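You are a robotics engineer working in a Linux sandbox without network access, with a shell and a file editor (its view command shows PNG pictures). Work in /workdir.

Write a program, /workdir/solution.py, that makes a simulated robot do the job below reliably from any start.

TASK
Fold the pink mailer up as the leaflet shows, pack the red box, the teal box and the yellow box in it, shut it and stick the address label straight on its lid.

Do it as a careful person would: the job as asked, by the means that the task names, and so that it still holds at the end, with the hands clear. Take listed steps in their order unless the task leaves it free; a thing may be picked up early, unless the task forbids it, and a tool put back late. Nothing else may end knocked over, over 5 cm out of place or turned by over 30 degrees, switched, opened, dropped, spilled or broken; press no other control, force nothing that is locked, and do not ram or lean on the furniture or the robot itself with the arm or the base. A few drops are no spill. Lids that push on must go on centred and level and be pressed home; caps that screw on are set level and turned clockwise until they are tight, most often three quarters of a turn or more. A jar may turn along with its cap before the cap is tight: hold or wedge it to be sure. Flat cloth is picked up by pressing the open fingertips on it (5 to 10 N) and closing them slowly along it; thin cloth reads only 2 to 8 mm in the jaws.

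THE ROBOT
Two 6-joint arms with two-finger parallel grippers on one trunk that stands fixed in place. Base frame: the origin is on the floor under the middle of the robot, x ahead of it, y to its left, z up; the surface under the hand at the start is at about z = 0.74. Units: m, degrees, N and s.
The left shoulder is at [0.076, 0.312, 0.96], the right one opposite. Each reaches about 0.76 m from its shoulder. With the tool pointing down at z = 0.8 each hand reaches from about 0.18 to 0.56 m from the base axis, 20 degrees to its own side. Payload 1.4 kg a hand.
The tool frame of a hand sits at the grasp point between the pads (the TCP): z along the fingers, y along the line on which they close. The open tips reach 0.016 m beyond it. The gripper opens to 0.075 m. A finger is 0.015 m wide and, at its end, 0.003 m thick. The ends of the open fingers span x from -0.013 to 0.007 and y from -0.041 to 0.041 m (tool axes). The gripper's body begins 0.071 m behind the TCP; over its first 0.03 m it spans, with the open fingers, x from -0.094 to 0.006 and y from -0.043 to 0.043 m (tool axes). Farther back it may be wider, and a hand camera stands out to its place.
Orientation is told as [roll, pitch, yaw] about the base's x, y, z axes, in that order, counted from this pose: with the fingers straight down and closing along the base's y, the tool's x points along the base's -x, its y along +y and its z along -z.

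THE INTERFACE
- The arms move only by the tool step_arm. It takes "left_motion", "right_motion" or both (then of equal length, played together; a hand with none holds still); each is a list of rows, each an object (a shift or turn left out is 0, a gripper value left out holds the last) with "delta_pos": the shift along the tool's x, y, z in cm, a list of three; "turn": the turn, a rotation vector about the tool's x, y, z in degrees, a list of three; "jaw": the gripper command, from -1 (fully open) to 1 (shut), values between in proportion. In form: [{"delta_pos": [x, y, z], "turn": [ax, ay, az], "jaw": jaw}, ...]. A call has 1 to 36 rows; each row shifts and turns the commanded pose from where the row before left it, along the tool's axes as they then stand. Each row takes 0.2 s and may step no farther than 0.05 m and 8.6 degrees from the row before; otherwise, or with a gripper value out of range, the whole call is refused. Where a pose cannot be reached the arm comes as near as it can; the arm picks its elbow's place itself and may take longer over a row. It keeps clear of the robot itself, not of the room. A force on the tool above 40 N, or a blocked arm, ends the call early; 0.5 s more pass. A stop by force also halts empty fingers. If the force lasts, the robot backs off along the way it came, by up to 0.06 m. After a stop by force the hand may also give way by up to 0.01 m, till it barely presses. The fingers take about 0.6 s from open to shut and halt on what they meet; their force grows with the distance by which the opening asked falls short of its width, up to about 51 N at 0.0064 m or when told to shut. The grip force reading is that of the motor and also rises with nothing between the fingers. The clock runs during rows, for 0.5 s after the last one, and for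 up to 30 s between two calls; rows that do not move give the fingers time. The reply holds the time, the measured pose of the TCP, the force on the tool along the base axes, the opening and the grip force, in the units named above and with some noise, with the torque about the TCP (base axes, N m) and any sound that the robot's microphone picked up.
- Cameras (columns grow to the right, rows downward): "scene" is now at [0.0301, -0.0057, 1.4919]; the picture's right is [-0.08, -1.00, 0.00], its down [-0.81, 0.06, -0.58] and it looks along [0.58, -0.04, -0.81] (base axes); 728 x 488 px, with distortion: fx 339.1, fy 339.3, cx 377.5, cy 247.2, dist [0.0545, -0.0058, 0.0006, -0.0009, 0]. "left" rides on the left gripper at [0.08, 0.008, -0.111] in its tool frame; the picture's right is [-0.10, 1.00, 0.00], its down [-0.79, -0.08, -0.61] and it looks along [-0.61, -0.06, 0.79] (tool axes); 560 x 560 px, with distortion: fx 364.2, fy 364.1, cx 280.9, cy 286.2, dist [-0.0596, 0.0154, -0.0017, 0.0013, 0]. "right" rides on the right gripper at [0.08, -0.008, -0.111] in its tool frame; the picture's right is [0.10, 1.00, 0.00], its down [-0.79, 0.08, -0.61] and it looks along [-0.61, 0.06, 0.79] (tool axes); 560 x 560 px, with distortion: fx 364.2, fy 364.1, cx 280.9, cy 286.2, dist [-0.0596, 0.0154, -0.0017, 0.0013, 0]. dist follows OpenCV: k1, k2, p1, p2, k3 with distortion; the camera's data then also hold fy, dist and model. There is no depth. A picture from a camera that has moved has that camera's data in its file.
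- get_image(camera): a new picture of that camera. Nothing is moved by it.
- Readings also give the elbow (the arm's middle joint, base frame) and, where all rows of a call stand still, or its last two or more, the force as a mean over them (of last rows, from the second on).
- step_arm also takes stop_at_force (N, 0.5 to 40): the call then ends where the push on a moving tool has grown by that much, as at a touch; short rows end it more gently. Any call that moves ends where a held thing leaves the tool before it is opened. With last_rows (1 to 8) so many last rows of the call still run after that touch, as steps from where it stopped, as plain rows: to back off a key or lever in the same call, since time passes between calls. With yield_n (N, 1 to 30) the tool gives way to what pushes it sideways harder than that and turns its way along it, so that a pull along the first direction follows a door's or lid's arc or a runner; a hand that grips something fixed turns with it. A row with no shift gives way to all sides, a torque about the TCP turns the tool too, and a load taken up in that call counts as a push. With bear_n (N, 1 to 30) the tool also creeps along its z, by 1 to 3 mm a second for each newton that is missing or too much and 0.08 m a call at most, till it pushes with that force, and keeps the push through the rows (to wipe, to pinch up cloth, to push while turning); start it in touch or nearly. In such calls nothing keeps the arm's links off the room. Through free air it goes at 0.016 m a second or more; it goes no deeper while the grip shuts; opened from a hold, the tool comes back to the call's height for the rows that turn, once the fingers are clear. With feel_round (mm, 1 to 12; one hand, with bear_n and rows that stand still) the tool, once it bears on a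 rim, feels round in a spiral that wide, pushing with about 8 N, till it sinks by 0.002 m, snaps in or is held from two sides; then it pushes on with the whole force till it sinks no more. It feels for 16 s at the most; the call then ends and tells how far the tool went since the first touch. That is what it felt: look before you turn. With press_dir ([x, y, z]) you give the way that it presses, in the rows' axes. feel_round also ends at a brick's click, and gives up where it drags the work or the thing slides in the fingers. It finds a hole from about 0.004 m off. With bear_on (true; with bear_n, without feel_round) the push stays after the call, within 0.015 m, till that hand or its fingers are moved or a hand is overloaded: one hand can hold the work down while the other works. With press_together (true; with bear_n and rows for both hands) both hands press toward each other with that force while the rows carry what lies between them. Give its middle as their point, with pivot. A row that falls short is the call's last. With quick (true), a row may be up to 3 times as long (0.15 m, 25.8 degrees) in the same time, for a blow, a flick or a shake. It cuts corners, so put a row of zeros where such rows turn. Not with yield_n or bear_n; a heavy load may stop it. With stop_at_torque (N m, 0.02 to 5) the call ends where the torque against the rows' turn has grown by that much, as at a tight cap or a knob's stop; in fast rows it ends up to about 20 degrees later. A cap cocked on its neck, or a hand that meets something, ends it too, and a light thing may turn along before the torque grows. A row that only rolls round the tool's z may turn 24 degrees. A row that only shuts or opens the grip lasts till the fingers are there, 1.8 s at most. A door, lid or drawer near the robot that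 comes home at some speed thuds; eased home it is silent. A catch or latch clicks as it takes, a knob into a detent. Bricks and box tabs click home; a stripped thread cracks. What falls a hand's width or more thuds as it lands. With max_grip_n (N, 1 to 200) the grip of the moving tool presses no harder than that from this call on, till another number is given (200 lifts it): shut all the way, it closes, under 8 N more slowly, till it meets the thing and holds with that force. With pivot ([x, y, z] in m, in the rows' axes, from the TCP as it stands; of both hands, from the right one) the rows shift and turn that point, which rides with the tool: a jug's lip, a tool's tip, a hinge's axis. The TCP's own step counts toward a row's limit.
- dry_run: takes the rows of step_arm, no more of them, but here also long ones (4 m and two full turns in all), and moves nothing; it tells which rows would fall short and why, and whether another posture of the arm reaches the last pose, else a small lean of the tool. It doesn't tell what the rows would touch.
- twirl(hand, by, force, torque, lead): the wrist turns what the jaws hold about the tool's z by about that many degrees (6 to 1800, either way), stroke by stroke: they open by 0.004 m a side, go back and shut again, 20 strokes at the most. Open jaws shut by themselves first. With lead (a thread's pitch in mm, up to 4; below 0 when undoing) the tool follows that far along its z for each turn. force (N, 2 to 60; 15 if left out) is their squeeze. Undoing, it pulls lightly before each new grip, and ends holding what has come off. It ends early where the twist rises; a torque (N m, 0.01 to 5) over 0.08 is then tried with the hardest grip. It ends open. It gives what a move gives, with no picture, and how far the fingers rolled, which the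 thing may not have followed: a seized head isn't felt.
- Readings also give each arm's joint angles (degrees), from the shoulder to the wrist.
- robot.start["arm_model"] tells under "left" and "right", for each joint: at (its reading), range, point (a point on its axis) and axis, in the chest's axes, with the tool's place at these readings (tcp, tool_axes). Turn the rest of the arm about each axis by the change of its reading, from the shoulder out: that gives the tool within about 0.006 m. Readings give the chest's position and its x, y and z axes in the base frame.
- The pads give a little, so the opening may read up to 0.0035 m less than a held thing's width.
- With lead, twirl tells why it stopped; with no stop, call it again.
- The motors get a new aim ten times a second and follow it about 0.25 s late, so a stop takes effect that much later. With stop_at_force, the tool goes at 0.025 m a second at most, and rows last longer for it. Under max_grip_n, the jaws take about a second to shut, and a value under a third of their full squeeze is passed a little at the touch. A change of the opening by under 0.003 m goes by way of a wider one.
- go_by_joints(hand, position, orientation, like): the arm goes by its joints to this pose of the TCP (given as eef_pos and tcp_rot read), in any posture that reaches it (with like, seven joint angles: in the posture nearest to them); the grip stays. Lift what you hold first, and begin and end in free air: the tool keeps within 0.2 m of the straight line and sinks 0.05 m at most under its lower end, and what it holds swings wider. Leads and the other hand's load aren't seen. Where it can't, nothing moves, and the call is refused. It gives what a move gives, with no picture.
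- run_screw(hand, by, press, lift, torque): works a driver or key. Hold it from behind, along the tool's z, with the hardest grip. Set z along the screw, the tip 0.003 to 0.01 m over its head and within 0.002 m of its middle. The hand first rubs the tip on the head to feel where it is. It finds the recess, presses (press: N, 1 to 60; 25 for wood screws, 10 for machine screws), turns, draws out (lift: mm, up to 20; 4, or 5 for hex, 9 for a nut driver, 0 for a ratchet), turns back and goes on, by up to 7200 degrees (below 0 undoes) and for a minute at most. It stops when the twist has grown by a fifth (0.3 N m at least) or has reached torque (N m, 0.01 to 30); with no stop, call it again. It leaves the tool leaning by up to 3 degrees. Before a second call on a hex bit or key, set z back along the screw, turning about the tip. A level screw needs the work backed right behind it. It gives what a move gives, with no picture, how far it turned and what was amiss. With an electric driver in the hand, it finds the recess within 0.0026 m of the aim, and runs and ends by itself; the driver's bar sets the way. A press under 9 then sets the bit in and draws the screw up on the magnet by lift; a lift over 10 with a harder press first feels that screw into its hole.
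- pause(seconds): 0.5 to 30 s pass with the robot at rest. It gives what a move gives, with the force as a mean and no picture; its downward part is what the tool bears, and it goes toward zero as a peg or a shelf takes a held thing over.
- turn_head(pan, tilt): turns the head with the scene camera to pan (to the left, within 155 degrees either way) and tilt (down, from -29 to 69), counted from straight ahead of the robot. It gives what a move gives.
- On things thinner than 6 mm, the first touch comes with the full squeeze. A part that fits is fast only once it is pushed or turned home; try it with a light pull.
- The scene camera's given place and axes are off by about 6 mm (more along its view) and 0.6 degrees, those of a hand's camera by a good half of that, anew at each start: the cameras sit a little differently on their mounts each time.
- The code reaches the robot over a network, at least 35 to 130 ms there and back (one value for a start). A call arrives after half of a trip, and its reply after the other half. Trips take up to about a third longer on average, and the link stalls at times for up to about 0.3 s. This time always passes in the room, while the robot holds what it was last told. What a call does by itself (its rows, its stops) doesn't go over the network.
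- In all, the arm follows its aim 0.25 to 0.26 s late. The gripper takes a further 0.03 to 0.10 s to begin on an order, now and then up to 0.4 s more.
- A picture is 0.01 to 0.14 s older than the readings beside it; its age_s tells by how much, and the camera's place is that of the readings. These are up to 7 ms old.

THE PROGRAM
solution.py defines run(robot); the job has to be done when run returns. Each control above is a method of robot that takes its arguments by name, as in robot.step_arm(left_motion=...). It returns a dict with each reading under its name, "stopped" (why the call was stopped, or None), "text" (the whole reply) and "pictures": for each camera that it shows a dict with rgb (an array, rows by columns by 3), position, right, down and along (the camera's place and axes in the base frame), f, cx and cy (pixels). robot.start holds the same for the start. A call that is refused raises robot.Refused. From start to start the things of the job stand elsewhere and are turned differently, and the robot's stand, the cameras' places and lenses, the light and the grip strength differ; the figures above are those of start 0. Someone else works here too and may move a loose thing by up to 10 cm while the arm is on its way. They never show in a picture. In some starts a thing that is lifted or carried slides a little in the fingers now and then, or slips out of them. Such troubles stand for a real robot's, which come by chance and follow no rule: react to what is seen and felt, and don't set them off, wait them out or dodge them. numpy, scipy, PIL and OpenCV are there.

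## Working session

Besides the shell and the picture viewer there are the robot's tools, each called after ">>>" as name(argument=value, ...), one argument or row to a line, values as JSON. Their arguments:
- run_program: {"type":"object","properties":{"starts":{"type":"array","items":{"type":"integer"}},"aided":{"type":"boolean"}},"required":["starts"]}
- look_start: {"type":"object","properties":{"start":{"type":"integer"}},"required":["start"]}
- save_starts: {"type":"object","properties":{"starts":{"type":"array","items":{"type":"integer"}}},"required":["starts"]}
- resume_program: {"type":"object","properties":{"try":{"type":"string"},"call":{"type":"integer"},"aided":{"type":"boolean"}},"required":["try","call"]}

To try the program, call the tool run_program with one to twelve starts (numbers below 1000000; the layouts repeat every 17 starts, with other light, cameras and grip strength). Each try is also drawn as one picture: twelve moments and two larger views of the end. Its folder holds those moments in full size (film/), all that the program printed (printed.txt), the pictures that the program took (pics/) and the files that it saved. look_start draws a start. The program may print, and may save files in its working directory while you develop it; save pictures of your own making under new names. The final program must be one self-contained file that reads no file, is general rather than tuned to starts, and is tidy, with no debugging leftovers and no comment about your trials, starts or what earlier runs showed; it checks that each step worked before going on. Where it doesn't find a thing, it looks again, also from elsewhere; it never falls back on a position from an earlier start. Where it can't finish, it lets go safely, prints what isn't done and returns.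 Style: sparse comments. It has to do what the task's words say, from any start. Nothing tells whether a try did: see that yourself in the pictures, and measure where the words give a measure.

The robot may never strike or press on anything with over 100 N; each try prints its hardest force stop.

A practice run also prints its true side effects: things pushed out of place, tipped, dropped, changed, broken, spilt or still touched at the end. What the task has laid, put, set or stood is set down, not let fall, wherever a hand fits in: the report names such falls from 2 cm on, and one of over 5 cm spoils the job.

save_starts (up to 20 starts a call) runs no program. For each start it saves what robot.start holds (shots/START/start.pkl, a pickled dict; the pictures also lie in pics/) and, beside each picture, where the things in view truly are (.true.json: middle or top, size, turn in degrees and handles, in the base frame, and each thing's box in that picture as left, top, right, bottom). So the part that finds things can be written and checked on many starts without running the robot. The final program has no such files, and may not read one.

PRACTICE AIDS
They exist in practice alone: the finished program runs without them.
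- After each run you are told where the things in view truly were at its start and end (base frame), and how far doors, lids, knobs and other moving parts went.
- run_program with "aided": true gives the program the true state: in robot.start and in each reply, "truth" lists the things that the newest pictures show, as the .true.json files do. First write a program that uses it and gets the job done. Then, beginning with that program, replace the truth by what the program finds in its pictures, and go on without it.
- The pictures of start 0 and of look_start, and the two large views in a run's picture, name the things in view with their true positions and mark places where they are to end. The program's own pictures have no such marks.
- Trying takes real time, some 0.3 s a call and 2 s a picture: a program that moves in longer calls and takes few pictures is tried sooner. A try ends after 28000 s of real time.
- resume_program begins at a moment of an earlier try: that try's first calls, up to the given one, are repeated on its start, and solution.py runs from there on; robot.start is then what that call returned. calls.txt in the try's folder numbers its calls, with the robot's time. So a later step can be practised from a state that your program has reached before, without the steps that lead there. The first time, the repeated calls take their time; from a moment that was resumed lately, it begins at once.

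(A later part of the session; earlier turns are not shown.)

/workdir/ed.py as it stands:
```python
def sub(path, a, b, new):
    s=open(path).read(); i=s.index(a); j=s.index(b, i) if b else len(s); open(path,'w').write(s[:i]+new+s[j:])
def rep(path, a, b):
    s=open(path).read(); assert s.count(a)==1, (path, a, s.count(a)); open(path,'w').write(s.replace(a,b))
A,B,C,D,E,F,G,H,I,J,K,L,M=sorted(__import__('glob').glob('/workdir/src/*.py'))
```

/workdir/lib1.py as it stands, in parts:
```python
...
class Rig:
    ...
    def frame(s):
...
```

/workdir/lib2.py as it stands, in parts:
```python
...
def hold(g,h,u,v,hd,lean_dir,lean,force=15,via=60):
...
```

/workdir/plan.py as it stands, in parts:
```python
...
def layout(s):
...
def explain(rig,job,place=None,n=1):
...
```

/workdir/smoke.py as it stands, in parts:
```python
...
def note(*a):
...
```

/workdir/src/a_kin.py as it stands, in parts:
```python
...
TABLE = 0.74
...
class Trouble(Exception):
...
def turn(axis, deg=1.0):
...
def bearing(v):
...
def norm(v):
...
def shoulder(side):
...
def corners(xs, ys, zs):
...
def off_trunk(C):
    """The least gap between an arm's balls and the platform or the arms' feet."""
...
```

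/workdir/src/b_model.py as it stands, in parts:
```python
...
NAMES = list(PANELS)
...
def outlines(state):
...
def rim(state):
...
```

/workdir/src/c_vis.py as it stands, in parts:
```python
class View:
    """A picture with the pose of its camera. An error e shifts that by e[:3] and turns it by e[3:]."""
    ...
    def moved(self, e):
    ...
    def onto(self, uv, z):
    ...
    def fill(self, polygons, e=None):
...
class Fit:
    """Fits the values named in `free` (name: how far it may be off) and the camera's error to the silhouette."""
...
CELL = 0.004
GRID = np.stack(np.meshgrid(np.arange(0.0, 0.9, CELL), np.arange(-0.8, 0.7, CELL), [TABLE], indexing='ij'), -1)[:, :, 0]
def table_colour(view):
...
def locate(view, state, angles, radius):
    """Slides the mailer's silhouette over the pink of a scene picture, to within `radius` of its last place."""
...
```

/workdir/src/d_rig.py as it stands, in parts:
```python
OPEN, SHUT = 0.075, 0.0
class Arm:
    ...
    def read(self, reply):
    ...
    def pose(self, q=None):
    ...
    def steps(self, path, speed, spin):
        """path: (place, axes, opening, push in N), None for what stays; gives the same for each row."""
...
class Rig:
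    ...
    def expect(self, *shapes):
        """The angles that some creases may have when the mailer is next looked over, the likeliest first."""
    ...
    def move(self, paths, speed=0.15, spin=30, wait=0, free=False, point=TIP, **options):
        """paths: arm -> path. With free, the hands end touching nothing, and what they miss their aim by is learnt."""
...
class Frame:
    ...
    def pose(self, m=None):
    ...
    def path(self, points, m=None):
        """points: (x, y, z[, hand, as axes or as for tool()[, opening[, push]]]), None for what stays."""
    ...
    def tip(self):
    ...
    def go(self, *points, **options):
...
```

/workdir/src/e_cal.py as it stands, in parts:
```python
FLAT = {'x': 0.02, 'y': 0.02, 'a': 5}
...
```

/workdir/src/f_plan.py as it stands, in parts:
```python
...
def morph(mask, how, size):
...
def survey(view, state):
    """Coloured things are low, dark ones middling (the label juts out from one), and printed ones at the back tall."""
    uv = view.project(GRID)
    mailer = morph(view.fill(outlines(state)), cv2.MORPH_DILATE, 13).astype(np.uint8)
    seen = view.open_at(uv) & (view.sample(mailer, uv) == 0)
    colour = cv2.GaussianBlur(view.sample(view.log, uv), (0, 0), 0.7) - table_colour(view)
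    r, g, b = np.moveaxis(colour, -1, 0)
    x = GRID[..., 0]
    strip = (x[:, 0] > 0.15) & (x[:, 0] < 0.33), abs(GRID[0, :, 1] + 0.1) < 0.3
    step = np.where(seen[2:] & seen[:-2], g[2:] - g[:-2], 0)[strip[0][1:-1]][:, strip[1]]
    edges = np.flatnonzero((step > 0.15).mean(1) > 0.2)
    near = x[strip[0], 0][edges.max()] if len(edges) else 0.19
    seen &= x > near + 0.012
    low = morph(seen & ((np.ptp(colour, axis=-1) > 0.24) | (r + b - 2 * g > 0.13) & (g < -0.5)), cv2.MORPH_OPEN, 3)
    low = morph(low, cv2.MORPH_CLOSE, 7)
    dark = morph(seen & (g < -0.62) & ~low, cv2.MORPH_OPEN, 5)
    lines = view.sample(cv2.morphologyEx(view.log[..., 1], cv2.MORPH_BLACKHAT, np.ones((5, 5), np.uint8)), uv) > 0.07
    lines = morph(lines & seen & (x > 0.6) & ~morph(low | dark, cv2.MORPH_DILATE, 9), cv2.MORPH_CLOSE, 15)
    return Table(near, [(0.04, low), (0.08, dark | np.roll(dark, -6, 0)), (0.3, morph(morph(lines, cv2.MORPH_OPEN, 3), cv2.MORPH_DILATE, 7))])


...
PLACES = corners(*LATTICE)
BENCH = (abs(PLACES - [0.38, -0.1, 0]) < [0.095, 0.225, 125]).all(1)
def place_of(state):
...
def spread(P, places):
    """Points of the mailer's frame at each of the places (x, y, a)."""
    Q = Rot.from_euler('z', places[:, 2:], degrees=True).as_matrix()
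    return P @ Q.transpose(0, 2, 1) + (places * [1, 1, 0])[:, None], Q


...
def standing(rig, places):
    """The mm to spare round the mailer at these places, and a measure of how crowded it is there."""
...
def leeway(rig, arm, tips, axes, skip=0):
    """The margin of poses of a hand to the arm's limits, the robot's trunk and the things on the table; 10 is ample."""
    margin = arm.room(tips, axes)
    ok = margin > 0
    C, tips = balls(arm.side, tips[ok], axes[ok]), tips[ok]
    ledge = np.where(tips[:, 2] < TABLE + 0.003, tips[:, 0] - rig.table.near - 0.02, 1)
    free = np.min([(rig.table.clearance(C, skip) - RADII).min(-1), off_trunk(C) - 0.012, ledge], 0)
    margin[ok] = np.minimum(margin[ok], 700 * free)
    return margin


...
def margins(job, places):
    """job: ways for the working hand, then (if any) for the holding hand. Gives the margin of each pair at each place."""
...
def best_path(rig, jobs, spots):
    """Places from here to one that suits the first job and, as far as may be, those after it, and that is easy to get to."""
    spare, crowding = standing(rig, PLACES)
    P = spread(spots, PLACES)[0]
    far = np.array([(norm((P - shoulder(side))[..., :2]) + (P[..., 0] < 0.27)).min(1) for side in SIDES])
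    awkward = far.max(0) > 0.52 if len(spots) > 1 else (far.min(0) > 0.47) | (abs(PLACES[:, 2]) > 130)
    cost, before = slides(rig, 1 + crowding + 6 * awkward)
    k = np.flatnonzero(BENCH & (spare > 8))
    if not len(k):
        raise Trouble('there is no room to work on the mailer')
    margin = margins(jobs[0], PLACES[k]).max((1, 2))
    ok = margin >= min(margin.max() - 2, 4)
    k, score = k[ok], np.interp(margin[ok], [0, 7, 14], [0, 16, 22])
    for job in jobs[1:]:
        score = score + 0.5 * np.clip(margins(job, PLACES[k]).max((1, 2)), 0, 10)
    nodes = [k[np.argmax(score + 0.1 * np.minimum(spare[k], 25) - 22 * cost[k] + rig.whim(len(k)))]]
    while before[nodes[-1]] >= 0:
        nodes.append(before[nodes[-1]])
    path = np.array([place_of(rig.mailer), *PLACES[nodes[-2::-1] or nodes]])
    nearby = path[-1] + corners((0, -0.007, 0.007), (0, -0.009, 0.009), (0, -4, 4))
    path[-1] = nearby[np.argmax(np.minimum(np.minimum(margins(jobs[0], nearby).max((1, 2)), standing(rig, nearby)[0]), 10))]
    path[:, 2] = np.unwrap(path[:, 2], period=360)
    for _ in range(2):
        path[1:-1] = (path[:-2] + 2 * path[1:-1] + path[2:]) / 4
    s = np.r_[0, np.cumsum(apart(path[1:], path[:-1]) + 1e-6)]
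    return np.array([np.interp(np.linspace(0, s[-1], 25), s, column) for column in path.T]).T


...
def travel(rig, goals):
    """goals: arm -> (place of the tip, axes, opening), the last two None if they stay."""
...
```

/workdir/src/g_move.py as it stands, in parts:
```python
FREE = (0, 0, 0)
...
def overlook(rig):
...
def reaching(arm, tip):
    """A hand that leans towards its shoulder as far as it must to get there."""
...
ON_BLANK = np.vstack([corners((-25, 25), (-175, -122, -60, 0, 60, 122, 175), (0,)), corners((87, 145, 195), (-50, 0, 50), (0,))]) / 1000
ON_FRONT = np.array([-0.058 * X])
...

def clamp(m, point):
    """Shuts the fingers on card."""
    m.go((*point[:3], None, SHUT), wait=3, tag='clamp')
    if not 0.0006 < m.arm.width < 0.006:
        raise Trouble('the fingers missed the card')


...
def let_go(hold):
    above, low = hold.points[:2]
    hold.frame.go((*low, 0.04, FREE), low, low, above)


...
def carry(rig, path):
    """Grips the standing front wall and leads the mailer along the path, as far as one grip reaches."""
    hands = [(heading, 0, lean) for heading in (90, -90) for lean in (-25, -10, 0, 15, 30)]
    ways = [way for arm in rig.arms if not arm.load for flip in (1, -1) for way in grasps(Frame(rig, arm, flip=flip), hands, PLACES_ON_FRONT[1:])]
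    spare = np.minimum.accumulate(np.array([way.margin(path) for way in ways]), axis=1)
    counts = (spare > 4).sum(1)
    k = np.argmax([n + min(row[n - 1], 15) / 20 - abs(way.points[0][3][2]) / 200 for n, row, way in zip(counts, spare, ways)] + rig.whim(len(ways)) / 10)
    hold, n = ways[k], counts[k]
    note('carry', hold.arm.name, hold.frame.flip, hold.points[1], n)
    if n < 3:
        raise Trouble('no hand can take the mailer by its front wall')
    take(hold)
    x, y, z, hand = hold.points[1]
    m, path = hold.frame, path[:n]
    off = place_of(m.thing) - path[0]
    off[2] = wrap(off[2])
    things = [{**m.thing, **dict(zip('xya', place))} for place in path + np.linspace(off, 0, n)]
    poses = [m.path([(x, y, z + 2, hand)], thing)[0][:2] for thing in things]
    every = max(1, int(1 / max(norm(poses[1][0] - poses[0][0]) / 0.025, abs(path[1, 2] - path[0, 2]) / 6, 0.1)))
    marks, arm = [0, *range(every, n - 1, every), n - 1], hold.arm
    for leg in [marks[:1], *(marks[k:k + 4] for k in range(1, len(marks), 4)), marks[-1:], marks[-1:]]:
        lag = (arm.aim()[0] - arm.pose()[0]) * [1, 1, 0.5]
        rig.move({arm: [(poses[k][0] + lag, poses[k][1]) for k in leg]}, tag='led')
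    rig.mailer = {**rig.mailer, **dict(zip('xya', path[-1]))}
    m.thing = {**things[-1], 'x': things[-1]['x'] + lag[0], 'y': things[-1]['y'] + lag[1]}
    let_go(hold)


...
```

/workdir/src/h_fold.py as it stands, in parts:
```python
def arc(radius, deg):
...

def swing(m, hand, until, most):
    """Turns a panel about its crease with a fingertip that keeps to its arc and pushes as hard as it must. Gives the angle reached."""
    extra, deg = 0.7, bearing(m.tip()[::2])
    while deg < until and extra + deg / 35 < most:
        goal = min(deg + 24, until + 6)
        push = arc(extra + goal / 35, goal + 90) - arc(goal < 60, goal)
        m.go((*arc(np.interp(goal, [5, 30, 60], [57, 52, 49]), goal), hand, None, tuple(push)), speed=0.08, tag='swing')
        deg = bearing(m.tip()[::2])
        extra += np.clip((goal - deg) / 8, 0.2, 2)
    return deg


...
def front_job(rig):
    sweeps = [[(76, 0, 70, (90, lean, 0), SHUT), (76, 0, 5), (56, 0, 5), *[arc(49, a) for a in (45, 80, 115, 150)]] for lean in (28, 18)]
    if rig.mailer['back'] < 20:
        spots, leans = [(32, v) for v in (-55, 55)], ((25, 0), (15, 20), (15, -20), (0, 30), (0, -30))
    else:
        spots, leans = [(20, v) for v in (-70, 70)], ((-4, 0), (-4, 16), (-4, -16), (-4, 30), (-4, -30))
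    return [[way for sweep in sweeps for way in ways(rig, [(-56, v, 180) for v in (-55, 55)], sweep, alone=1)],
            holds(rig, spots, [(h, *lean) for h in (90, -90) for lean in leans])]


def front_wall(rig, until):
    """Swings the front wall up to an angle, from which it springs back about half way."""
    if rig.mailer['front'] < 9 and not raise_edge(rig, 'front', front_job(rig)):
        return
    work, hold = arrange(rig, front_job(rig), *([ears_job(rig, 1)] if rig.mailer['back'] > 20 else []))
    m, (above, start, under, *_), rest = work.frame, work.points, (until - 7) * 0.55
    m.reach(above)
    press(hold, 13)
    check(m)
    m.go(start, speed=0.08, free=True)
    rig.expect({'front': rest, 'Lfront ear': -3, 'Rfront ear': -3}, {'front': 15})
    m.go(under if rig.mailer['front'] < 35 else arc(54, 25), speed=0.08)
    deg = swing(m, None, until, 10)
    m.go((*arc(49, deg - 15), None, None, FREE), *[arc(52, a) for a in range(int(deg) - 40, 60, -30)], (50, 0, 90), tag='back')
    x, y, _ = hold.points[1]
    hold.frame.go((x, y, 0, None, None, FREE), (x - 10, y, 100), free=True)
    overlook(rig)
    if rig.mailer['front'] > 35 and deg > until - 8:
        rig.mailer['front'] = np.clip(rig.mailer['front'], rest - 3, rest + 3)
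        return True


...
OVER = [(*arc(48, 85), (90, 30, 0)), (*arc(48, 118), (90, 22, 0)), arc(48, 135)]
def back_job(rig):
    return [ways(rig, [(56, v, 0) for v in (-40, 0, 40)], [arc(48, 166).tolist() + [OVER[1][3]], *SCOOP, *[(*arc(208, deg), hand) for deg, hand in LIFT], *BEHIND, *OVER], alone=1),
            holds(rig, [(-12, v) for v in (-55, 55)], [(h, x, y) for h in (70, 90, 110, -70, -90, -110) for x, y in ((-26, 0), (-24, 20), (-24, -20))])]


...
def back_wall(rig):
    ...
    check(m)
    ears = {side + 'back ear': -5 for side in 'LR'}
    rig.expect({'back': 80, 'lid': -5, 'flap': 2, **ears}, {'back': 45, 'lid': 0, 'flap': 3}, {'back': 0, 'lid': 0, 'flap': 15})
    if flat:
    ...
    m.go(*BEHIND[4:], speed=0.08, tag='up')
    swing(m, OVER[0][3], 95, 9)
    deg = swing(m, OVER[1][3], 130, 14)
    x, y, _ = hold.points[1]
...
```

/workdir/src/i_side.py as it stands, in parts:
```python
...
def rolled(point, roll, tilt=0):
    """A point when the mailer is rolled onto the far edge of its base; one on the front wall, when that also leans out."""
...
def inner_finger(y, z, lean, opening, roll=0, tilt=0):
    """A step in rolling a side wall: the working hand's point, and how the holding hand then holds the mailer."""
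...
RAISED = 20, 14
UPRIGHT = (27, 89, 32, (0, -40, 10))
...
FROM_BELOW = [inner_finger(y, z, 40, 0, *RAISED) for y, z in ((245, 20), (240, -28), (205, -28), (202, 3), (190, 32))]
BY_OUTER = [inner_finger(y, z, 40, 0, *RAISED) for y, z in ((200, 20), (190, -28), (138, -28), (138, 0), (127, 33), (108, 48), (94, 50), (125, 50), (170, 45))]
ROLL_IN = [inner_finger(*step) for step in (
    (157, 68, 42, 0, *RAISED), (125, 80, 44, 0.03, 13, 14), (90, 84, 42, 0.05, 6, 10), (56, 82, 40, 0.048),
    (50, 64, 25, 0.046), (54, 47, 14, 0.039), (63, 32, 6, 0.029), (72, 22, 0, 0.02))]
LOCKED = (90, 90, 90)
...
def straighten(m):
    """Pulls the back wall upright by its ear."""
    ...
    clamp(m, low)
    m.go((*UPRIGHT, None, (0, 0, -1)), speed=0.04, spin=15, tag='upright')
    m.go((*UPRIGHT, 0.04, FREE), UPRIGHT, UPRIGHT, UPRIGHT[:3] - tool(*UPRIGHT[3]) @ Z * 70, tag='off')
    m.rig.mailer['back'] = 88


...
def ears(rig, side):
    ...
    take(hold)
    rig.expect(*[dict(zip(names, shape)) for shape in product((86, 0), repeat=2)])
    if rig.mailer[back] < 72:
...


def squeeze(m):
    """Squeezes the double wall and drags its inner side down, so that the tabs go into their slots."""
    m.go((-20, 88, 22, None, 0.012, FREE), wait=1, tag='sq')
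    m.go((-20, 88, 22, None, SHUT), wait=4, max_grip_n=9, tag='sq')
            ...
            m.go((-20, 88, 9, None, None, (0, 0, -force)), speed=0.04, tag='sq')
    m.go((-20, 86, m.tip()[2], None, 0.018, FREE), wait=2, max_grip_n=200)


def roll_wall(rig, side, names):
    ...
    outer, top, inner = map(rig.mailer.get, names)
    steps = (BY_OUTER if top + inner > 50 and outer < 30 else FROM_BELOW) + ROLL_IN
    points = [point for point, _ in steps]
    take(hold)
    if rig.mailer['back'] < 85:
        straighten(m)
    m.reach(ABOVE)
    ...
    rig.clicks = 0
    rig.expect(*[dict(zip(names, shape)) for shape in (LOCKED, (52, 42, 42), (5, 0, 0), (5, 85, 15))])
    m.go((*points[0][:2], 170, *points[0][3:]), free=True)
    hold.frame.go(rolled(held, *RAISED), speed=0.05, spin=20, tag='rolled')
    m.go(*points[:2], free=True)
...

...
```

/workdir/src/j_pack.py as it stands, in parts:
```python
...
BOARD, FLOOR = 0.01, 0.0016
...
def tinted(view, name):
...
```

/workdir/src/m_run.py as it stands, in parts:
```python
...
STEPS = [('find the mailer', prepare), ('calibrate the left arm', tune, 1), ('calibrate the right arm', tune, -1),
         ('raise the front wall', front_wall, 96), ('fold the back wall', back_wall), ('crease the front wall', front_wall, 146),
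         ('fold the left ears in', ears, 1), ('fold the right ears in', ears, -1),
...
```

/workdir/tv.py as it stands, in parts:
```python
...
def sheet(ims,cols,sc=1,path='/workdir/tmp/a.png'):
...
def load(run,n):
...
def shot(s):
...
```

```bash
cd /workdir; echo S12; sed -n 60,135p runs/092_start12/log.txt | grep -E "^goal|^carry|look|ways|--" | cut -c1-130 | tail -12; echo S3; sed -n 126,147p runs/092_start3/log.txt | grep -v "^led" | cut -c1-260; echo S10; sed -n 42,62p runs/092_start10/log.txt | cut -c1-130;  sed -n 225,297p runs/092_start10/log.txt | grep -E "^goal|look" | cut -c1-130 | tail -6; echo S4; sed -n 155,198p runs/092_start4/log.txt | grep -v "^led" | cut -c1-150
```

```text
S12
goal [388 -71 -120] -10.5 -10 4
carry right 1 (-58, -45, 32, (90, 0, 0)) 25
   look 50 s [-3.3 -6.6 0.4] LFE3 RFE3 F53 273 0.93 | M389,-82,-119 
goal [395 -71 -120] -10.77 -7.7 0
carry left 1 (-58, -45, 32, (90, 0, 0)) 25
   look 52 s [1.5 -1.1 0.1] LFE3 RFE1 F53 290 0.98 | M401,-76,-120 
goal [388 -71 -120] -10.5 -10 4
carry left 1 (-58, -45, 32, (90, 0, 0)) 25
   look 54 s [-4.4 -3.9 1.5] LFE3 RFE0 F53 276 0.94 | M388,-79,-118 
goal [388 -71 -120] -10.5 -10 0
carry left 1 (-58, -45, 32, (90, 0, 0)) 25
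   look 56 s [-5.4 -6.4 0.3] LFE9 RFE-1 F53 273 0.92 | M387,-82,-120 
S3
   look 51 s [1.4 8.5 2.2] LBE-19 LFE3 RBE-15 RFE1 B82 F-0 F44 LID-11 258 0.9 | M434,-108,-78 LID-17 RBE-20 TF2
== fold the back wall: call 194 t 296.1 view 51 M434,-108,-78 LID-17 RBE-20 TF2 
-- crease the front wall 
goal [410 -160 -70] -0.58 13.67 24
carry right 1 (-58, -45, 32, (90, 0, 0)) 25
   peek 52 r [5.2 -0.5 -0.1] e [-0.2 0 0 -0.1 0.2 0] 88 0.97 | M434,-108,-78
clamp    r c [-56 -40 32] d [4 4 10] w 1.6 F [0 0 1] | M439,-111,-78/1 BW80 LID-18 RBE-17
   look 53 s [0.7 -19.3 2.5] LBE-19 LFE9 RBE-14 RFE0 B77 F-0 F45 LID-14 279 0.98 | M431,-180,-68 
   ways 8 27 10.14
   miss left [5.8 -3.3 13.6] [-0.2 0.3 0.5]
!! route right 9 1 [1 18] 3.25 3.25 55.17 30.5 21.75
   miss right [7.6 -2.3 1.9] [-0.3 0.6 -1.6]
   peek 54 r [5.7 0.7 0.7] e [-0.2 0 0.4 0 0.1 0] 103 0.94 | M431,-180,-68
press    r c [21 76 -1] d [-2 3 -3] w 0 F [0 1 12] | M431,-180,-68 BW79 FW51 LBE-19 LID-18
   peek 55 l [-1.6 -1.3 -0.2] e [0.1 0.1 0.8 0 -0.3 0] 71 0.72 | M431,-180,-68
swing    l c [-87 -57 38] d [15 0 8] w 0 F [-1 1 0] | M431,-180,-68 BW79 FW75 LBE-19
   >> ['left hand out of reach, approached as far as the arm can: row 1 (row 1: the arm would meet the other arm; short by 0.015 m and 0.0 degrees)']
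TROUBLE a pose was out of reach M431,-180,-68 BW78 FW75 LBE-19
S10
-- fold the back wall 
goal [425 -80 70] -99 16.62 16
carry right -1 (-58, -45, 32, (90, 0, 0)) 25
   miss right [-0.2 3.8 -10.5] [0.8 0 0.5]
   peek 36 r [-1.4 -0.6 -0.1] e [0.1 0 1.2 0.1 -0.1 0] 96 0.92 | M446,54,38
   ** moved red box [3 5 0]
   ** moved teal box [3 3 0]
clamp    r c [-60 45 31] d [7 1 9] w 1.5 F [-2 0 0] | M451,57,39/2 BW2 FW87
led      r c [-67 44 28] d [13 2 7] w 1.5 F [3 2 2] | M451,57,39 FW87
   ** moved red box [-47 -55 0]
   ** moved teal box [-35 -32 0]
   ** moved yellow box [-22 -7 -1]
led      r c [-128 -21 29] d [12 4 6] w 1.5 F [3 1 0] | M441,-14,51 FW87
   ** moved red box [-75 -48 0]
   ** moved teal box [-52 -25 0]
   ** moved yellow box [-28 -3 0]
led      r c [-181 -86 30] d [12 3 6] w 1.5 F [3 0 -1] | M433,-75,70/1 FW87
led      r c [-180 -86 30] d [12 3 5] w 1.5 F [1 1 0] | M433,-75,70/1 FW87
led      r c [-180 -85 30] d [11 3 5] w 1.5 F [0 1 0] | M433,-75,70/1 FW87
   ** moved purple gift board [-84 -54 0]
   miss right [-8.2 -2.1 2.5] [-0.8 1 -1.2]
goal [433 -131 -40] -13.65 2.94 22.4
   look 75 s [1.3 5.1 -0.1] LBE93 LFE86 RBE-16 RFE-8 B83 F1 F78 LID-15 316 0.93 | M437,-121,-39 
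goal [433 -120 -20] 2.89 7.51 88
   look 77 s [-4.6 4.3 -6.9] LBE93 LFE86 RBE-2 RFE-8 B88 F1 F78 LID-13 324 0.94 | M430,-111,-26 
goal [425 -180 -30] -15.03 5.38 26.36
   look 79 s [-54.9 22.9 8.7] LBE93 LFE86 RBE-9 RFE-8 B87 F1 F78 LID-12 349 0.98 | M372,-153,-21 
S4
   look 63 s [13.2 0.5 2.2] LBE99 LFE86 RBE-35 RFE-17 B83 F-0 F73 LID-20 263 0.73 | M424,-67,3 
goal [395 -40 0] -13.52 7.51 28
carry left -1 (-58, -45, 32, (90, 0, 0)) 25
   peek 64 l [0 -1.1 0.1] e [0 0 0 0.3 -0.1 0] 58 0.4 | M424,-67,3
   look 65 s [0.2 0.2 0] LBE99 LFE86 RBE-35 RFE-18 B85 F-1 F73 LID-18 109 0.58 | M424,-67,3 
TROUBLE the mailer cannot be seen M424,-67,3 BW83 FW50 LID-20
!! room left 0 None
   look 66 s [0 0 0] LBE99 LFE86 RBE-35 RFE-18 B83 F-0 F73 LID-20 262 0.73 | M424,-67,3 
== fold the right ears in (not yet): call 249 t 420.6 view 66 M424,-67,3  
-- fold the right ears in 1
goal [410 -60 0] -13.72 7.51 32
carry right -1 (-58, -45, 32, (-90, 0, 0)) 25
   peek 67 r [-3.3 0.7 -0.5] e [0.1 0 0.5 -0.1 -0.1 0] 49 0.62 | M424,-67,3
   look 68 s [-0.2 1.2 0] LBE99 LFE86 RBE-35 RFE-18 B87 F-1 F73 LID-17 58 0.47 | M424,-67,3 
TROUBLE the mailer cannot be seen M424,-67,3 BW83 FW50 LID-20
   look 69 s [0 0 0] LBE98 LFE86 RBE-35 RFE-18 B83 F-0 F73 LID-20 262 0.73 | M424,-67,3 
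== fold the right ears in (not yet): call 255 t 435.4 view 69 M424,-67,3  
-- fold the right ears in 2
goal [380 -40 4] -13.76 7.51 24
carry left 1 (-58, -45, 32, (-90, 0, 15)) 25
   peek 70 l [-0.4 -4.6 0.3] e [0 0.2 -0.1 0.2 -0.1 0] 71 0.55 | M424,-67,3
   look 71 s [0 -0.7 -0.2] LBE98 LFE86 RBE-35 RFE-20 B84 F-1 F73 LID-20 75 0.55 | M424,-67,3 
clamp    l c [-58 -45 32] d [6 -6 10] w 1.6 F [-2 3 1] | M428,-73,2 BW85 LID-20 RBE-34
   look 72 s [11.6 1.9 1.9] LBE98 LFE86 RBE-34 RFE-19 B84 F-0 F73 LID-19 271 0.75 | M392,-46,7 
goal [380 -40 4] 2.59 7.51 20
carry right -1 (-58, -45, 32, (-90, 0, 15)) 25
   peek 73 r [-5.2 0.4 -0.6] e [0.2 0 1.5 -0.1 -0.2 0] 52 0.62 | M392,-46,7
   look 74 s [0.2 0.4 0] LBE98 LFE86 RBE-34 RFE-19 B84 F-1 F73 LID-19 121 0.65 | M392,-46,7 
clamp    r c [-58 45 32] d [13 5 10] w 1.5 F [0 1 2] | M405,-38,7 BW84 FW86 LID-20
   look 75 s [10.5 -0.4 0] LBE91 LFE86 RBE-32 RFE-19 B84 F-0 F73 LID-19 271 0.75 | M390,-48,4 
   ways 1 0 7.51
   peek 76 l [-4.7 0 0.9] e [0.2 0 0.9 0.3 -0.2 0] 111 0.58 | M390,-48,4
   look 77 s [0.3 0.1 0] LBE91 LFE86 RBE-31 RFE-20 B84 F-1 F73 LID-19 163 0.77 | M390,-48,4 
clamp    l c [-58 55 32] d [12 -10 9] w 1.6 F [0 -1 3] | M405,-58,5/1 BW83 LID-20
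```

```bash
cd /workdir; cat > tmp/t3.py <<'E'
exec(open('/workdir/plan.py').read())
exec(open('/workdir/tv.py').read().split('np.set_printoptions')[1].split('\n',1)[1])
import pickle,glob,json
for s in range(17):
    v,T=shot(s); m=T['pink mailer']; st=dict.fromkeys(NAMES[1:],0); st.update(x=m['centre'][0],y=m['centre'][1],a=m['yaw']+90)
    P=rim(st)[0]; o=[]
    for n in ('purple gift board','label feeder'):
        if n not in T: o.append('?'); continue
        t=T[n]; q=abs((P-t['centre'])@turn(Z,t['yaw']))[:,:2]-np.array(t['size'][:2])/2; o.append(round(q.max(1).min()*1000))
    v.white=table_colour(v); f=Fit(v,locate(v,st,range(0,360,6),0.3),FLAT,(0.006,0.5),(10,6,4,4)); v.p,v.R=v.moved(f.e)
    ins=morph(v.fill(outlines(f.state)),cv2.MORPH_ERODE,3)&(v.hidden==0); g=v.log[...,1]
    print(s,o,(morph(ins&(g<np.median(g[ins])-0.35),cv2.MORPH_OPEN,2)).sum(),end=' | ')
print()
rig=layout(12); v=load('092_start12',56); rig.mailer=dict(v.state); rig.table=survey(v,v.state); print(rig.table.near)
job=back_job(rig); explain(rig,job,n=2)
P=corners(np.arange(.26,.53,.015),np.arange(-.36,.17,.02),np.arange(-180,180,10)); P=P[standing(rig,P)[0]>4]; S=margins(job,P).max((1,2))
print(' | '.join(f"{a}: {S[k].max():.0f}@{P[k][S[k].argmax()][:2]*1000}" for a in range(-180,180,10) for k in [P[:,2]==a] if k.any() and S[k].max()>-15))
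for p in ([.43,-.08,-70],[.43,-.08,-60],[.44,-.1,-50],[.42,-.26,90],[.42,-.26,60]): explain(rig,job,p); print(standing(rig,np.array([p]))[0])
im=np.zeros(GRID.shape[:2]+(3,),np.uint8)
for c,(h,a) in enumerate(rig.table.maps[:3]): im[...,c]=255*(a==0)
for p in rim(v.state)[0]:
    i,j=((p[:2]-GRID[0,0,:2])/CELL).astype(int); im[i,j]=(200,200,200)
sheet([v.rgb[:,:,::-1],cv2.resize(im[::-1,::-1],None,fx=2,fy=2,interpolation=cv2.INTER_NEAREST),shot(10)[0].rgb[:,:,::-1],shot(4)[0].rgb[:,:,::-1]],2,0.8)
E
python tmp/t3.py
```

```text
0 ['?', '?'] 29 | 1 [42, '?'] 0 | 2 [39, '?'] 22 | 3 [8, '?'] 9 | 4 ['?', '?'] 195 | 5 [50, '?'] 0 | 6 ['?', '?'] 0 | 7 ['?', '?'] 0 | 8 [35, '?'] 0 | 9 [40, '?'] 0 | 10 [-27, '?'] 261 | 11 ['?', '?'] 190 | 12 ['?', '?'] 509 | 13 [93, '?'] 314 | 14 [77, '?'] 4 | 15 ['?', '?'] 30 | 16 ['?', '?'] 0 | 
0.192
   [ 395.  -80. -120.] -10.0 | r+1 (90, 22, 0) j3@9:16 st@9:57 cl13@1:-10 tr@1:-6 | l+1 (90, -26, 0) j3@0:28 st@0:47 cl7@1:39 tr@1:77 | cross 68 gap18,0:4
   [ 395.  -80. -120.] -10.0 | r+1 (90, 22, 0) j3@9:16 st@9:57 cl13@1:-10 tr@1:-6 | l+1 (90, -24, -20) j3@0:43 st@0:27 cl5@0:24 tr@1:116 | cross 54 gap18,0:-11
-140: -13@[ 455. -160.] | -130: -12@[ 425. -140.] | -120: -10@[395. -80.] | -110: -10@[ 395. -100.]
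   [430. -80. -70.] -6.0 | r+1 (90, 22, 0) j3@12:-6 st@12:-3 cl5@14:16 tr@0:94 | l+1 (-90, -26, 0) j5@0:12 st@1:151 cl8@1:45 tr@0:51 | cross 59 gap18,0:14
[0.]
   [430. -80. -60.] -56.0 | r+1 (90, 22, 0) j3@12:-15 st@12:-56 cl5@14:-16 tr@0:107 | l+1 (-70, -24, -20) j5@0:33 st@1:110 cl16@0:51 tr@1:93 | cross 57 gap17,0:-0
[0.]
   [ 440. -100.  -50.] -99.0 | l+1 (90, 22, 0) j3@10:-24 st@12:-420 cl3@16:-34 tr@9:165 | l+1 (-70, -24, 20) j5@0:39 st@1:64 cl8@1:17 tr@0:135 | cross -157 gap18,0:-15
[0.]
   [ 420. -260.   90.] -99.0 | l-1 (90, 22, 0) j3@9:-1 st@9:-162 cl16@1:-3 tr@4:73 | l+1 (-70, -24, -20) j3@0:-25 st@0:-343 cl3@1:5 tr@1:171 | cross 55 gap18,0:-30
[0.]
   [ 420. -260.   60.] -99.0 | l-1 (90, 22, 0) j3@12:3 st@9:-138 cl3@1:-34 tr@9:124 | l+1 (-70, -24, -20) j3@0:-23 st@0:-357 cl8@1:35 tr@1:134 | cross 97 gap8,0:-11
[0.]
```

View /workdir/tmp/a.png

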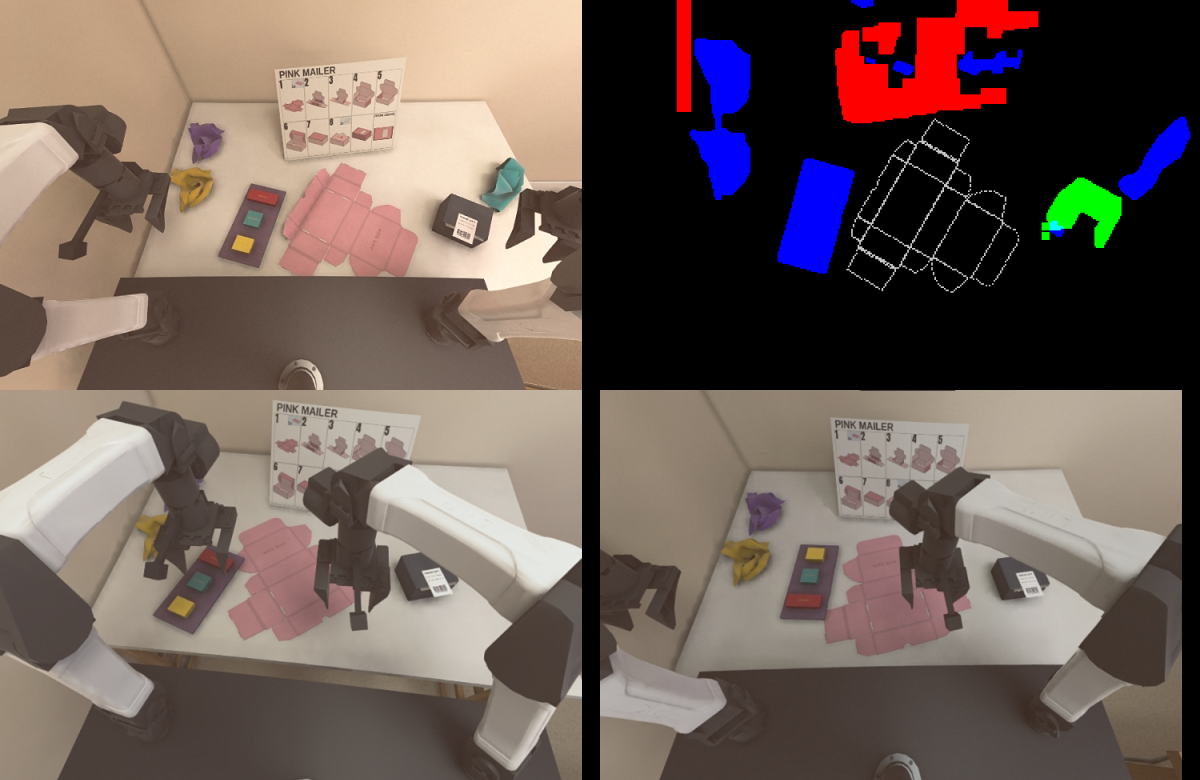

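```bash
cd /workdir; cp -r src old/src_092; cat > tmp/e3.py <<'E'
from ed import *
rep(F,"(0.3, morph(morph(lines, cv2.MORPH_OPEN, 3), cv2.MORPH_DILATE, 7))","(0.3, morph(lines, cv2.MORPH_OPEN, 3))")
rep(F,"off_trunk(C) - 0.012, ledge]","off_trunk(C) - 0.008, ledge]")
sub(F,"    k = np.flatnonzero(BENCH & (spare > 8))","    ok = margin >=","""    k = np.flatnonzero(BENCH & (spare > -2))
    if not len(k):
        raise Trouble('there is no room to work on the mailer')
    merit = lambda places: np.minimum(margins(jobs[0], places).max((1, 2)), standing(rig, places)[0] / 2 + 3)
    margin = merit(PLACES[k])
""")
rep(F,"np.minimum(np.minimum(margins(jobs[0], nearby).max((1, 2)), standing(rig, nearby)[0]), 10))]","np.minimum(merit(nearby), 10))]")
rep(G,"""    hold.frame.go((*low, 0.04, FREE), low, low, above)""","""    z = hold.frame.tip()[2]
    hold.frame.go((*low[:2], z, low[3], above[4], FREE), (*low[:2], z), (*above[:2], z + 6), above)""")
rep(G,"""    poses = [m.path([(x, y, z + 2, hand)], thing)[0][:2] for thing in things]""","""    poses = [m.path([(x, y, max(z + 2, m.tip()[2] - 3), hand)], thing)[0][:2] for thing in things]""")
rep(G,"* [1, 1, 0.5]","* [1, 1, 0]")
rep(G,"    x, y, z, hand = hold.points[1]\n    m, path","    x, y, z, hand = hold.points[1]\n    m, path") 
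rep(G,"""def clamp(m, point):""","""def work_free(rig):
    \"\"\"If the gift board lies on the blank, one hand holds it while the other draws the blank out.\"\"\"
    view = overlook(rig)
    board = morph(tinted(view, 'board'), cv2.MORPH_OPEN, 3) & (view.hidden == 0)
    overlap = board & morph(view.fill(outlines(rig.mailer)), cv2.MORPH_ERODE, 3)
    note('   overlap', overlap.sum())
    if overlap.sum() < 40 or rig.tries > 1:
        return True
    stuck = view.onto(np.argwhere(overlap).mean(0)[::-1], TABLE)[0]
    bare = view.onto(np.argwhere(morph(board, cv2.MORPH_ERODE, 7))[::5, ::-1], TABLE + BOARD)
    bare = bare[(norm(bare - stuck) < 0.25) & (bare[:, 0] > rig.table.near + 0.04)]
    spots = spread(ON_BLANK + TABLE * Z, place_of(rig.mailer)[None])[0][0]
    pulls = (spots - stuck) * 0.06 / norm(spots - stuck)[:, None]
    axes = np.array([reaching(rig.right, p) for p in spots])
    merit = np.minimum(np.minimum(leeway(rig, rig.right, spots + pulls, axes), leeway(rig, rig.right, spots, axes)), 10)
    k = np.argmax(merit + np.minimum(standing(rig, place_of(rig.mailer) + pulls)[0], 20) / 2 - 40 * abs(norm(spots - stuck) - 0.22))
    pin = bare[np.argmin(np.maximum(norm((bare - shoulder(1))[:, :2]), 0.4) - 0.5 * np.minimum(norm(bare - spots[k]), 0.3) + 0.2 * norm(bare - stuck))]
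    note('   free', stuck * 1000, pin * 1000, spots[k] * 1000, merit[k])
    tips = {rig.left: (pin, reaching(rig.left, pin)), rig.right: (spots[k], axes[k])}
    travel(rig, {arm: (p + 0.08 * Z, R, SHUT) for arm, (p, R) in tips.items()})
    rig.move({arm: [(p + 0.012 * Z,)] for arm, (p, R) in tips.items()}, free=True)
    rig.move({arm: [(p,), (None, None, None, -7 * Z)] for arm, (p, R) in tips.items()}, speed=0.05)
    rig.move({rig.right: [(spots[k] + pulls[k], None, None, 50 * pulls[k] - 7 * Z)]}, speed=0.06, tag='drawn')
    rig.move({arm: [(None, None, None, -2 * Z), (arm.pose()[0] + 0.07 * Z, None, None, 0 * Z)] for arm in rig.arms})
    rig.mailer = {**rig.mailer, **dict(zip('xya', place_of(rig.mailer) + 0.75 * pulls[k]))}


def clamp(m, point):""")
rep(M,"         ('raise the front wall', front_wall, 96),","         ('draw the mailer clear', work_free), ('raise the front wall', front_wall, 96),")
sub(H,"    extra, deg = 0.7,","    return deg\n","""    force, deg = 0.5, bearing(m.tip()[::2])
    for _ in range(14):
        if deg > until or force > most or norm(m.tip()[::2]) > 64 > 120 - deg:
            break
        goal = min(deg + 20, until + 6)
        force += (goal - deg) / 50
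        push = arc(force, goal + 90) - arc(goal < 60, goal)
        m.go((*arc(np.interp(goal, [5, 30, 60], [57, 52, radius]), goal), hand, None, tuple(push)), speed=0.08, tag='swing')
        deg = bearing(m.tip()[::2])
        force += np.clip((goal - deg) / 8, -1, 2)
""")
rep(H,"def swing(m, hand, until, most):","def swing(m, hand, radius, until, most, force=0.5):")
rep(H,"force, deg = 0.5, bearing","deg = bearing")
rep(H,"swing(m, None, until, 10)","swing(m, None, 49 if until < 100 else 46, until, 12)")
rep(H,"    swing(m, OVER[0][3], 95, 9)\n    deg = swing(m, OVER[1][3], 130, 14)","    swing(m, OVER[0][3], 49, 95, 9, 2.2)\n    deg = swing(m, OVER[1][3], 49, 130, 14, 3.5)")
rep(H,"*[arc(49, a) for a in (45, 80, 115, 150)]] for lean","*[arc(49, a) for a in (45, 80, 115, 150)], (-62, 0, 25)] for lean")
rep(H,"{'front': 15})\n","{'front': rig.mailer['front']})\n")
rep(H,"if rig.mailer['front'] > 35 and deg > until - 8:","if rig.mailer['front'] > rest - 14 and deg > until - 8:")
rep(H,"for v in (-40, 0, 40)], [arc(48, 166)","for v in (-55, -25, 25, 55)], [arc(48, 166)")
rep(I,"""    m.go((*UPRIGHT, None, (0, 0, -1)), speed=0.04, spin=15, tag='upright')
    m.go((*UPRIGHT, 0.04, FREE), UPRIGHT, UPRIGHT,""","""    m.go((*UPRIGHT, None, (0, 0, -1)), (*UPRIGHT[:3], (0, -50, 10), None, (-0.5, 0, -2)), speed=0.04, spin=15, tag='upright')
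    m.go((*UPRIGHT[:3], None, 0.04, FREE), UPRIGHT[:3], UPRIGHT,""")
rep(I,"""    rig.expect(*[dict(zip(names, shape)) for shape in product((86, 0), repeat=2)])""","""    rig.expect(*[{**dict(zip(names, shape)), 'back': rig.mailer['back'] - 8} for shape in product((86, -15), repeat=2)])""")
rep(I,"if rig.mailer['back'] < 85:\n        straighten(m)","if rig.mailer['back'] < 85 or side < 0:\n        straighten(m)")
rep(I,"    m.rig.mailer['back'] = 88\n","    m.rig.mailer['back'] = 87\n")
sub(I,"    m.go((-20, 88, 22, None, 0.012, FREE)","    m.go((-20, 86, m.tip()","""    for opening in (0.013, 0.008, SHUT):
        m.go((-20, 88, 14, None, opening, FREE), wait=2, tag='sq')
    m.go((-20, 88, 14), wait=1, max_grip_n=14)
    for force in (6, 14):
        if m.rig.clicks < 2:
            m.go((-20, 88, 6, None, None, (0, 0, -force)), speed=0.04, tag='sq')
""")
rep(I,"(63, 32, 6, 0.029), (72, 22, 0, 0.02))]","(63, 32, 6, 0.029), (72, 18, 0, 0.022))]\nAGAIN = [inner_finger(y, z, 40, 0.048) for y, z in ((170, 100), (150, 70), (115, 70), (85, 76))]")
rep(I,"""    steps = (BY_OUTER if top + inner > 50 and outer < 30 else FROM_BELOW) + ROLL_IN
""","""    steps = AGAIN + ROLL_IN[3:] if outer > 30 else (BY_OUTER if top + inner > 50 else FROM_BELOW) + ROLL_IN
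""")
rep(I,"(LOCKED, (52, 42, 42), (5, 0, 0), (5, 85, 15))])","(LOCKED, (52, 42, 42), (5, 0, 0), (5, 85, 15))])\n    rig.loose.add('back')")
rep(I,"rig.expect(*[dict(zip(names, shape)) for shape in (LOCKED, (52, 42, 42), (5, 0, 0), (5, 85, 15))])\n    rig.loose.add('back')","rig.expect(*[dict(zip(names, shape), back=84) for shape in (LOCKED, (52, 42, 42), (5, 0, 0), (5, 85, 15))])")
rep(I,"hold.frame.go(rolled(held, *RAISED), speed","hold.frame.go(rolled(held, *steps[0][1]), speed")
E
python tmp/e3.py; sed -n '/def onto/,+6p' src/c_vis.py; cat > tmp/t4.py <<'E'
exec(open('/workdir/plan.py').read())
exec(open('/workdir/tv.py').read().split('np.set_printoptions')[1].split('\n',1)[1])
import pickle,glob,json,re
for d in sorted(glob.glob('runs/09[12]_start*')):
    L=open(d+'/log.txt').read(); n=int(re.search(r'== calibrate the right arm: call \d+ t [\d.]+ view (\d+)',L)[1]); v=load(d[5:]+'/.',n) if 0 else None
    dd=pickle.load(open(f'{d}/v{n:03d}.pkl','rb')); v=View.__new__(View); v.__dict__.update(dd); v.rgb=cv2.imdecode(dd['rgb'],1); v.hidden=cv2.imdecode(dd['hidden'],0); v.log=np.log(cv2.GaussianBlur(v.rgb.astype(np.float32),(0,0),0.7)+3); v.red=v.log[...,0]-v.log[...,1]
    board=morph(tinted(v,'board'),cv2.MORPH_OPEN,3)&(v.hidden==0); ov=board&morph(v.fill(outlines(v.state)),cv2.MORPH_ERODE,3)
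    s=int(d.split('start')[1]); out=''
    if d.startswith('runs/092') or s in (5,8,13,15):
        rig=layout(s); rig.mailer=dict(v.state); rig.table=survey(v,v.state); rig.mailer.update(front=52,flap=20); job=back_job(rig); g=best_path(rig,[job],ON_FRONT); out=f"{(g[-1]*[1000,1000,1]).round()} m{margins(job,g[-1:]).max():.1f} s{standing(rig,g[-1:])[0][0]:.0f} path{standing(rig,g[3:])[0].min():.0f}"
    print(d[5:],ov.sum(),out)
E
time python tmp/t4.py
```

```text
    def onto(self, uv, z):
        flat = cv2.undistortPoints(np.array(uv, float).reshape(-1, 1, 2), self.K, self.D).reshape(-1, 2)
        rays = np.c_[flat, np.ones(len(flat))] @ self.R.T
        return self.p + rays * ((z - self.p[2]) / rays[:, 2])[:, None]

    @staticmethod
    def sample(img, uv):
091_start0 0 
091_start1 961 
091_start10 187 
091_start13 120 [425. -80. -80.] m15.6 s36 path24
091_start15 0 [410. -20. -70.] m14.4 s24 path24
091_start2 0 
091_start3 0 
091_start4 25 
091_start5 0 [425. -40. -80.] m18.2 s28 path28
091_start6 904 
091_start7 36 
091_start8 0 [440. -40. -80.] m17.6 s52 path32
092_start0 0 [425.  60. -70.] m17.1 s24 path24
092_start1 915 [425. -80. -80.] m15.6 s36 path28
092_start10 189 [410. -60.  70.] m12.6 s24 path24
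092_start12 263 [ 395. -111.  -74.] m7.8 s8 path8
092_start16 0 [410. -40. -70.] m12.3 s24 path20
092_start2 0 [410. 100. -70.] m15.4 s20 path18
092_start3 0 [440. -80. -80.] m17.8 s20 path20
092_start4 26 [425.  60. -70.] m17.1 s24 path16
092_start6 805 [425. -40. -90.] m14.4 s32 path28
092_start7 31 [ 425. -100.  -90.] m19.3 s36 path28
real	1m14.852s
user	1m1.725s
sys	0m10.028s
```

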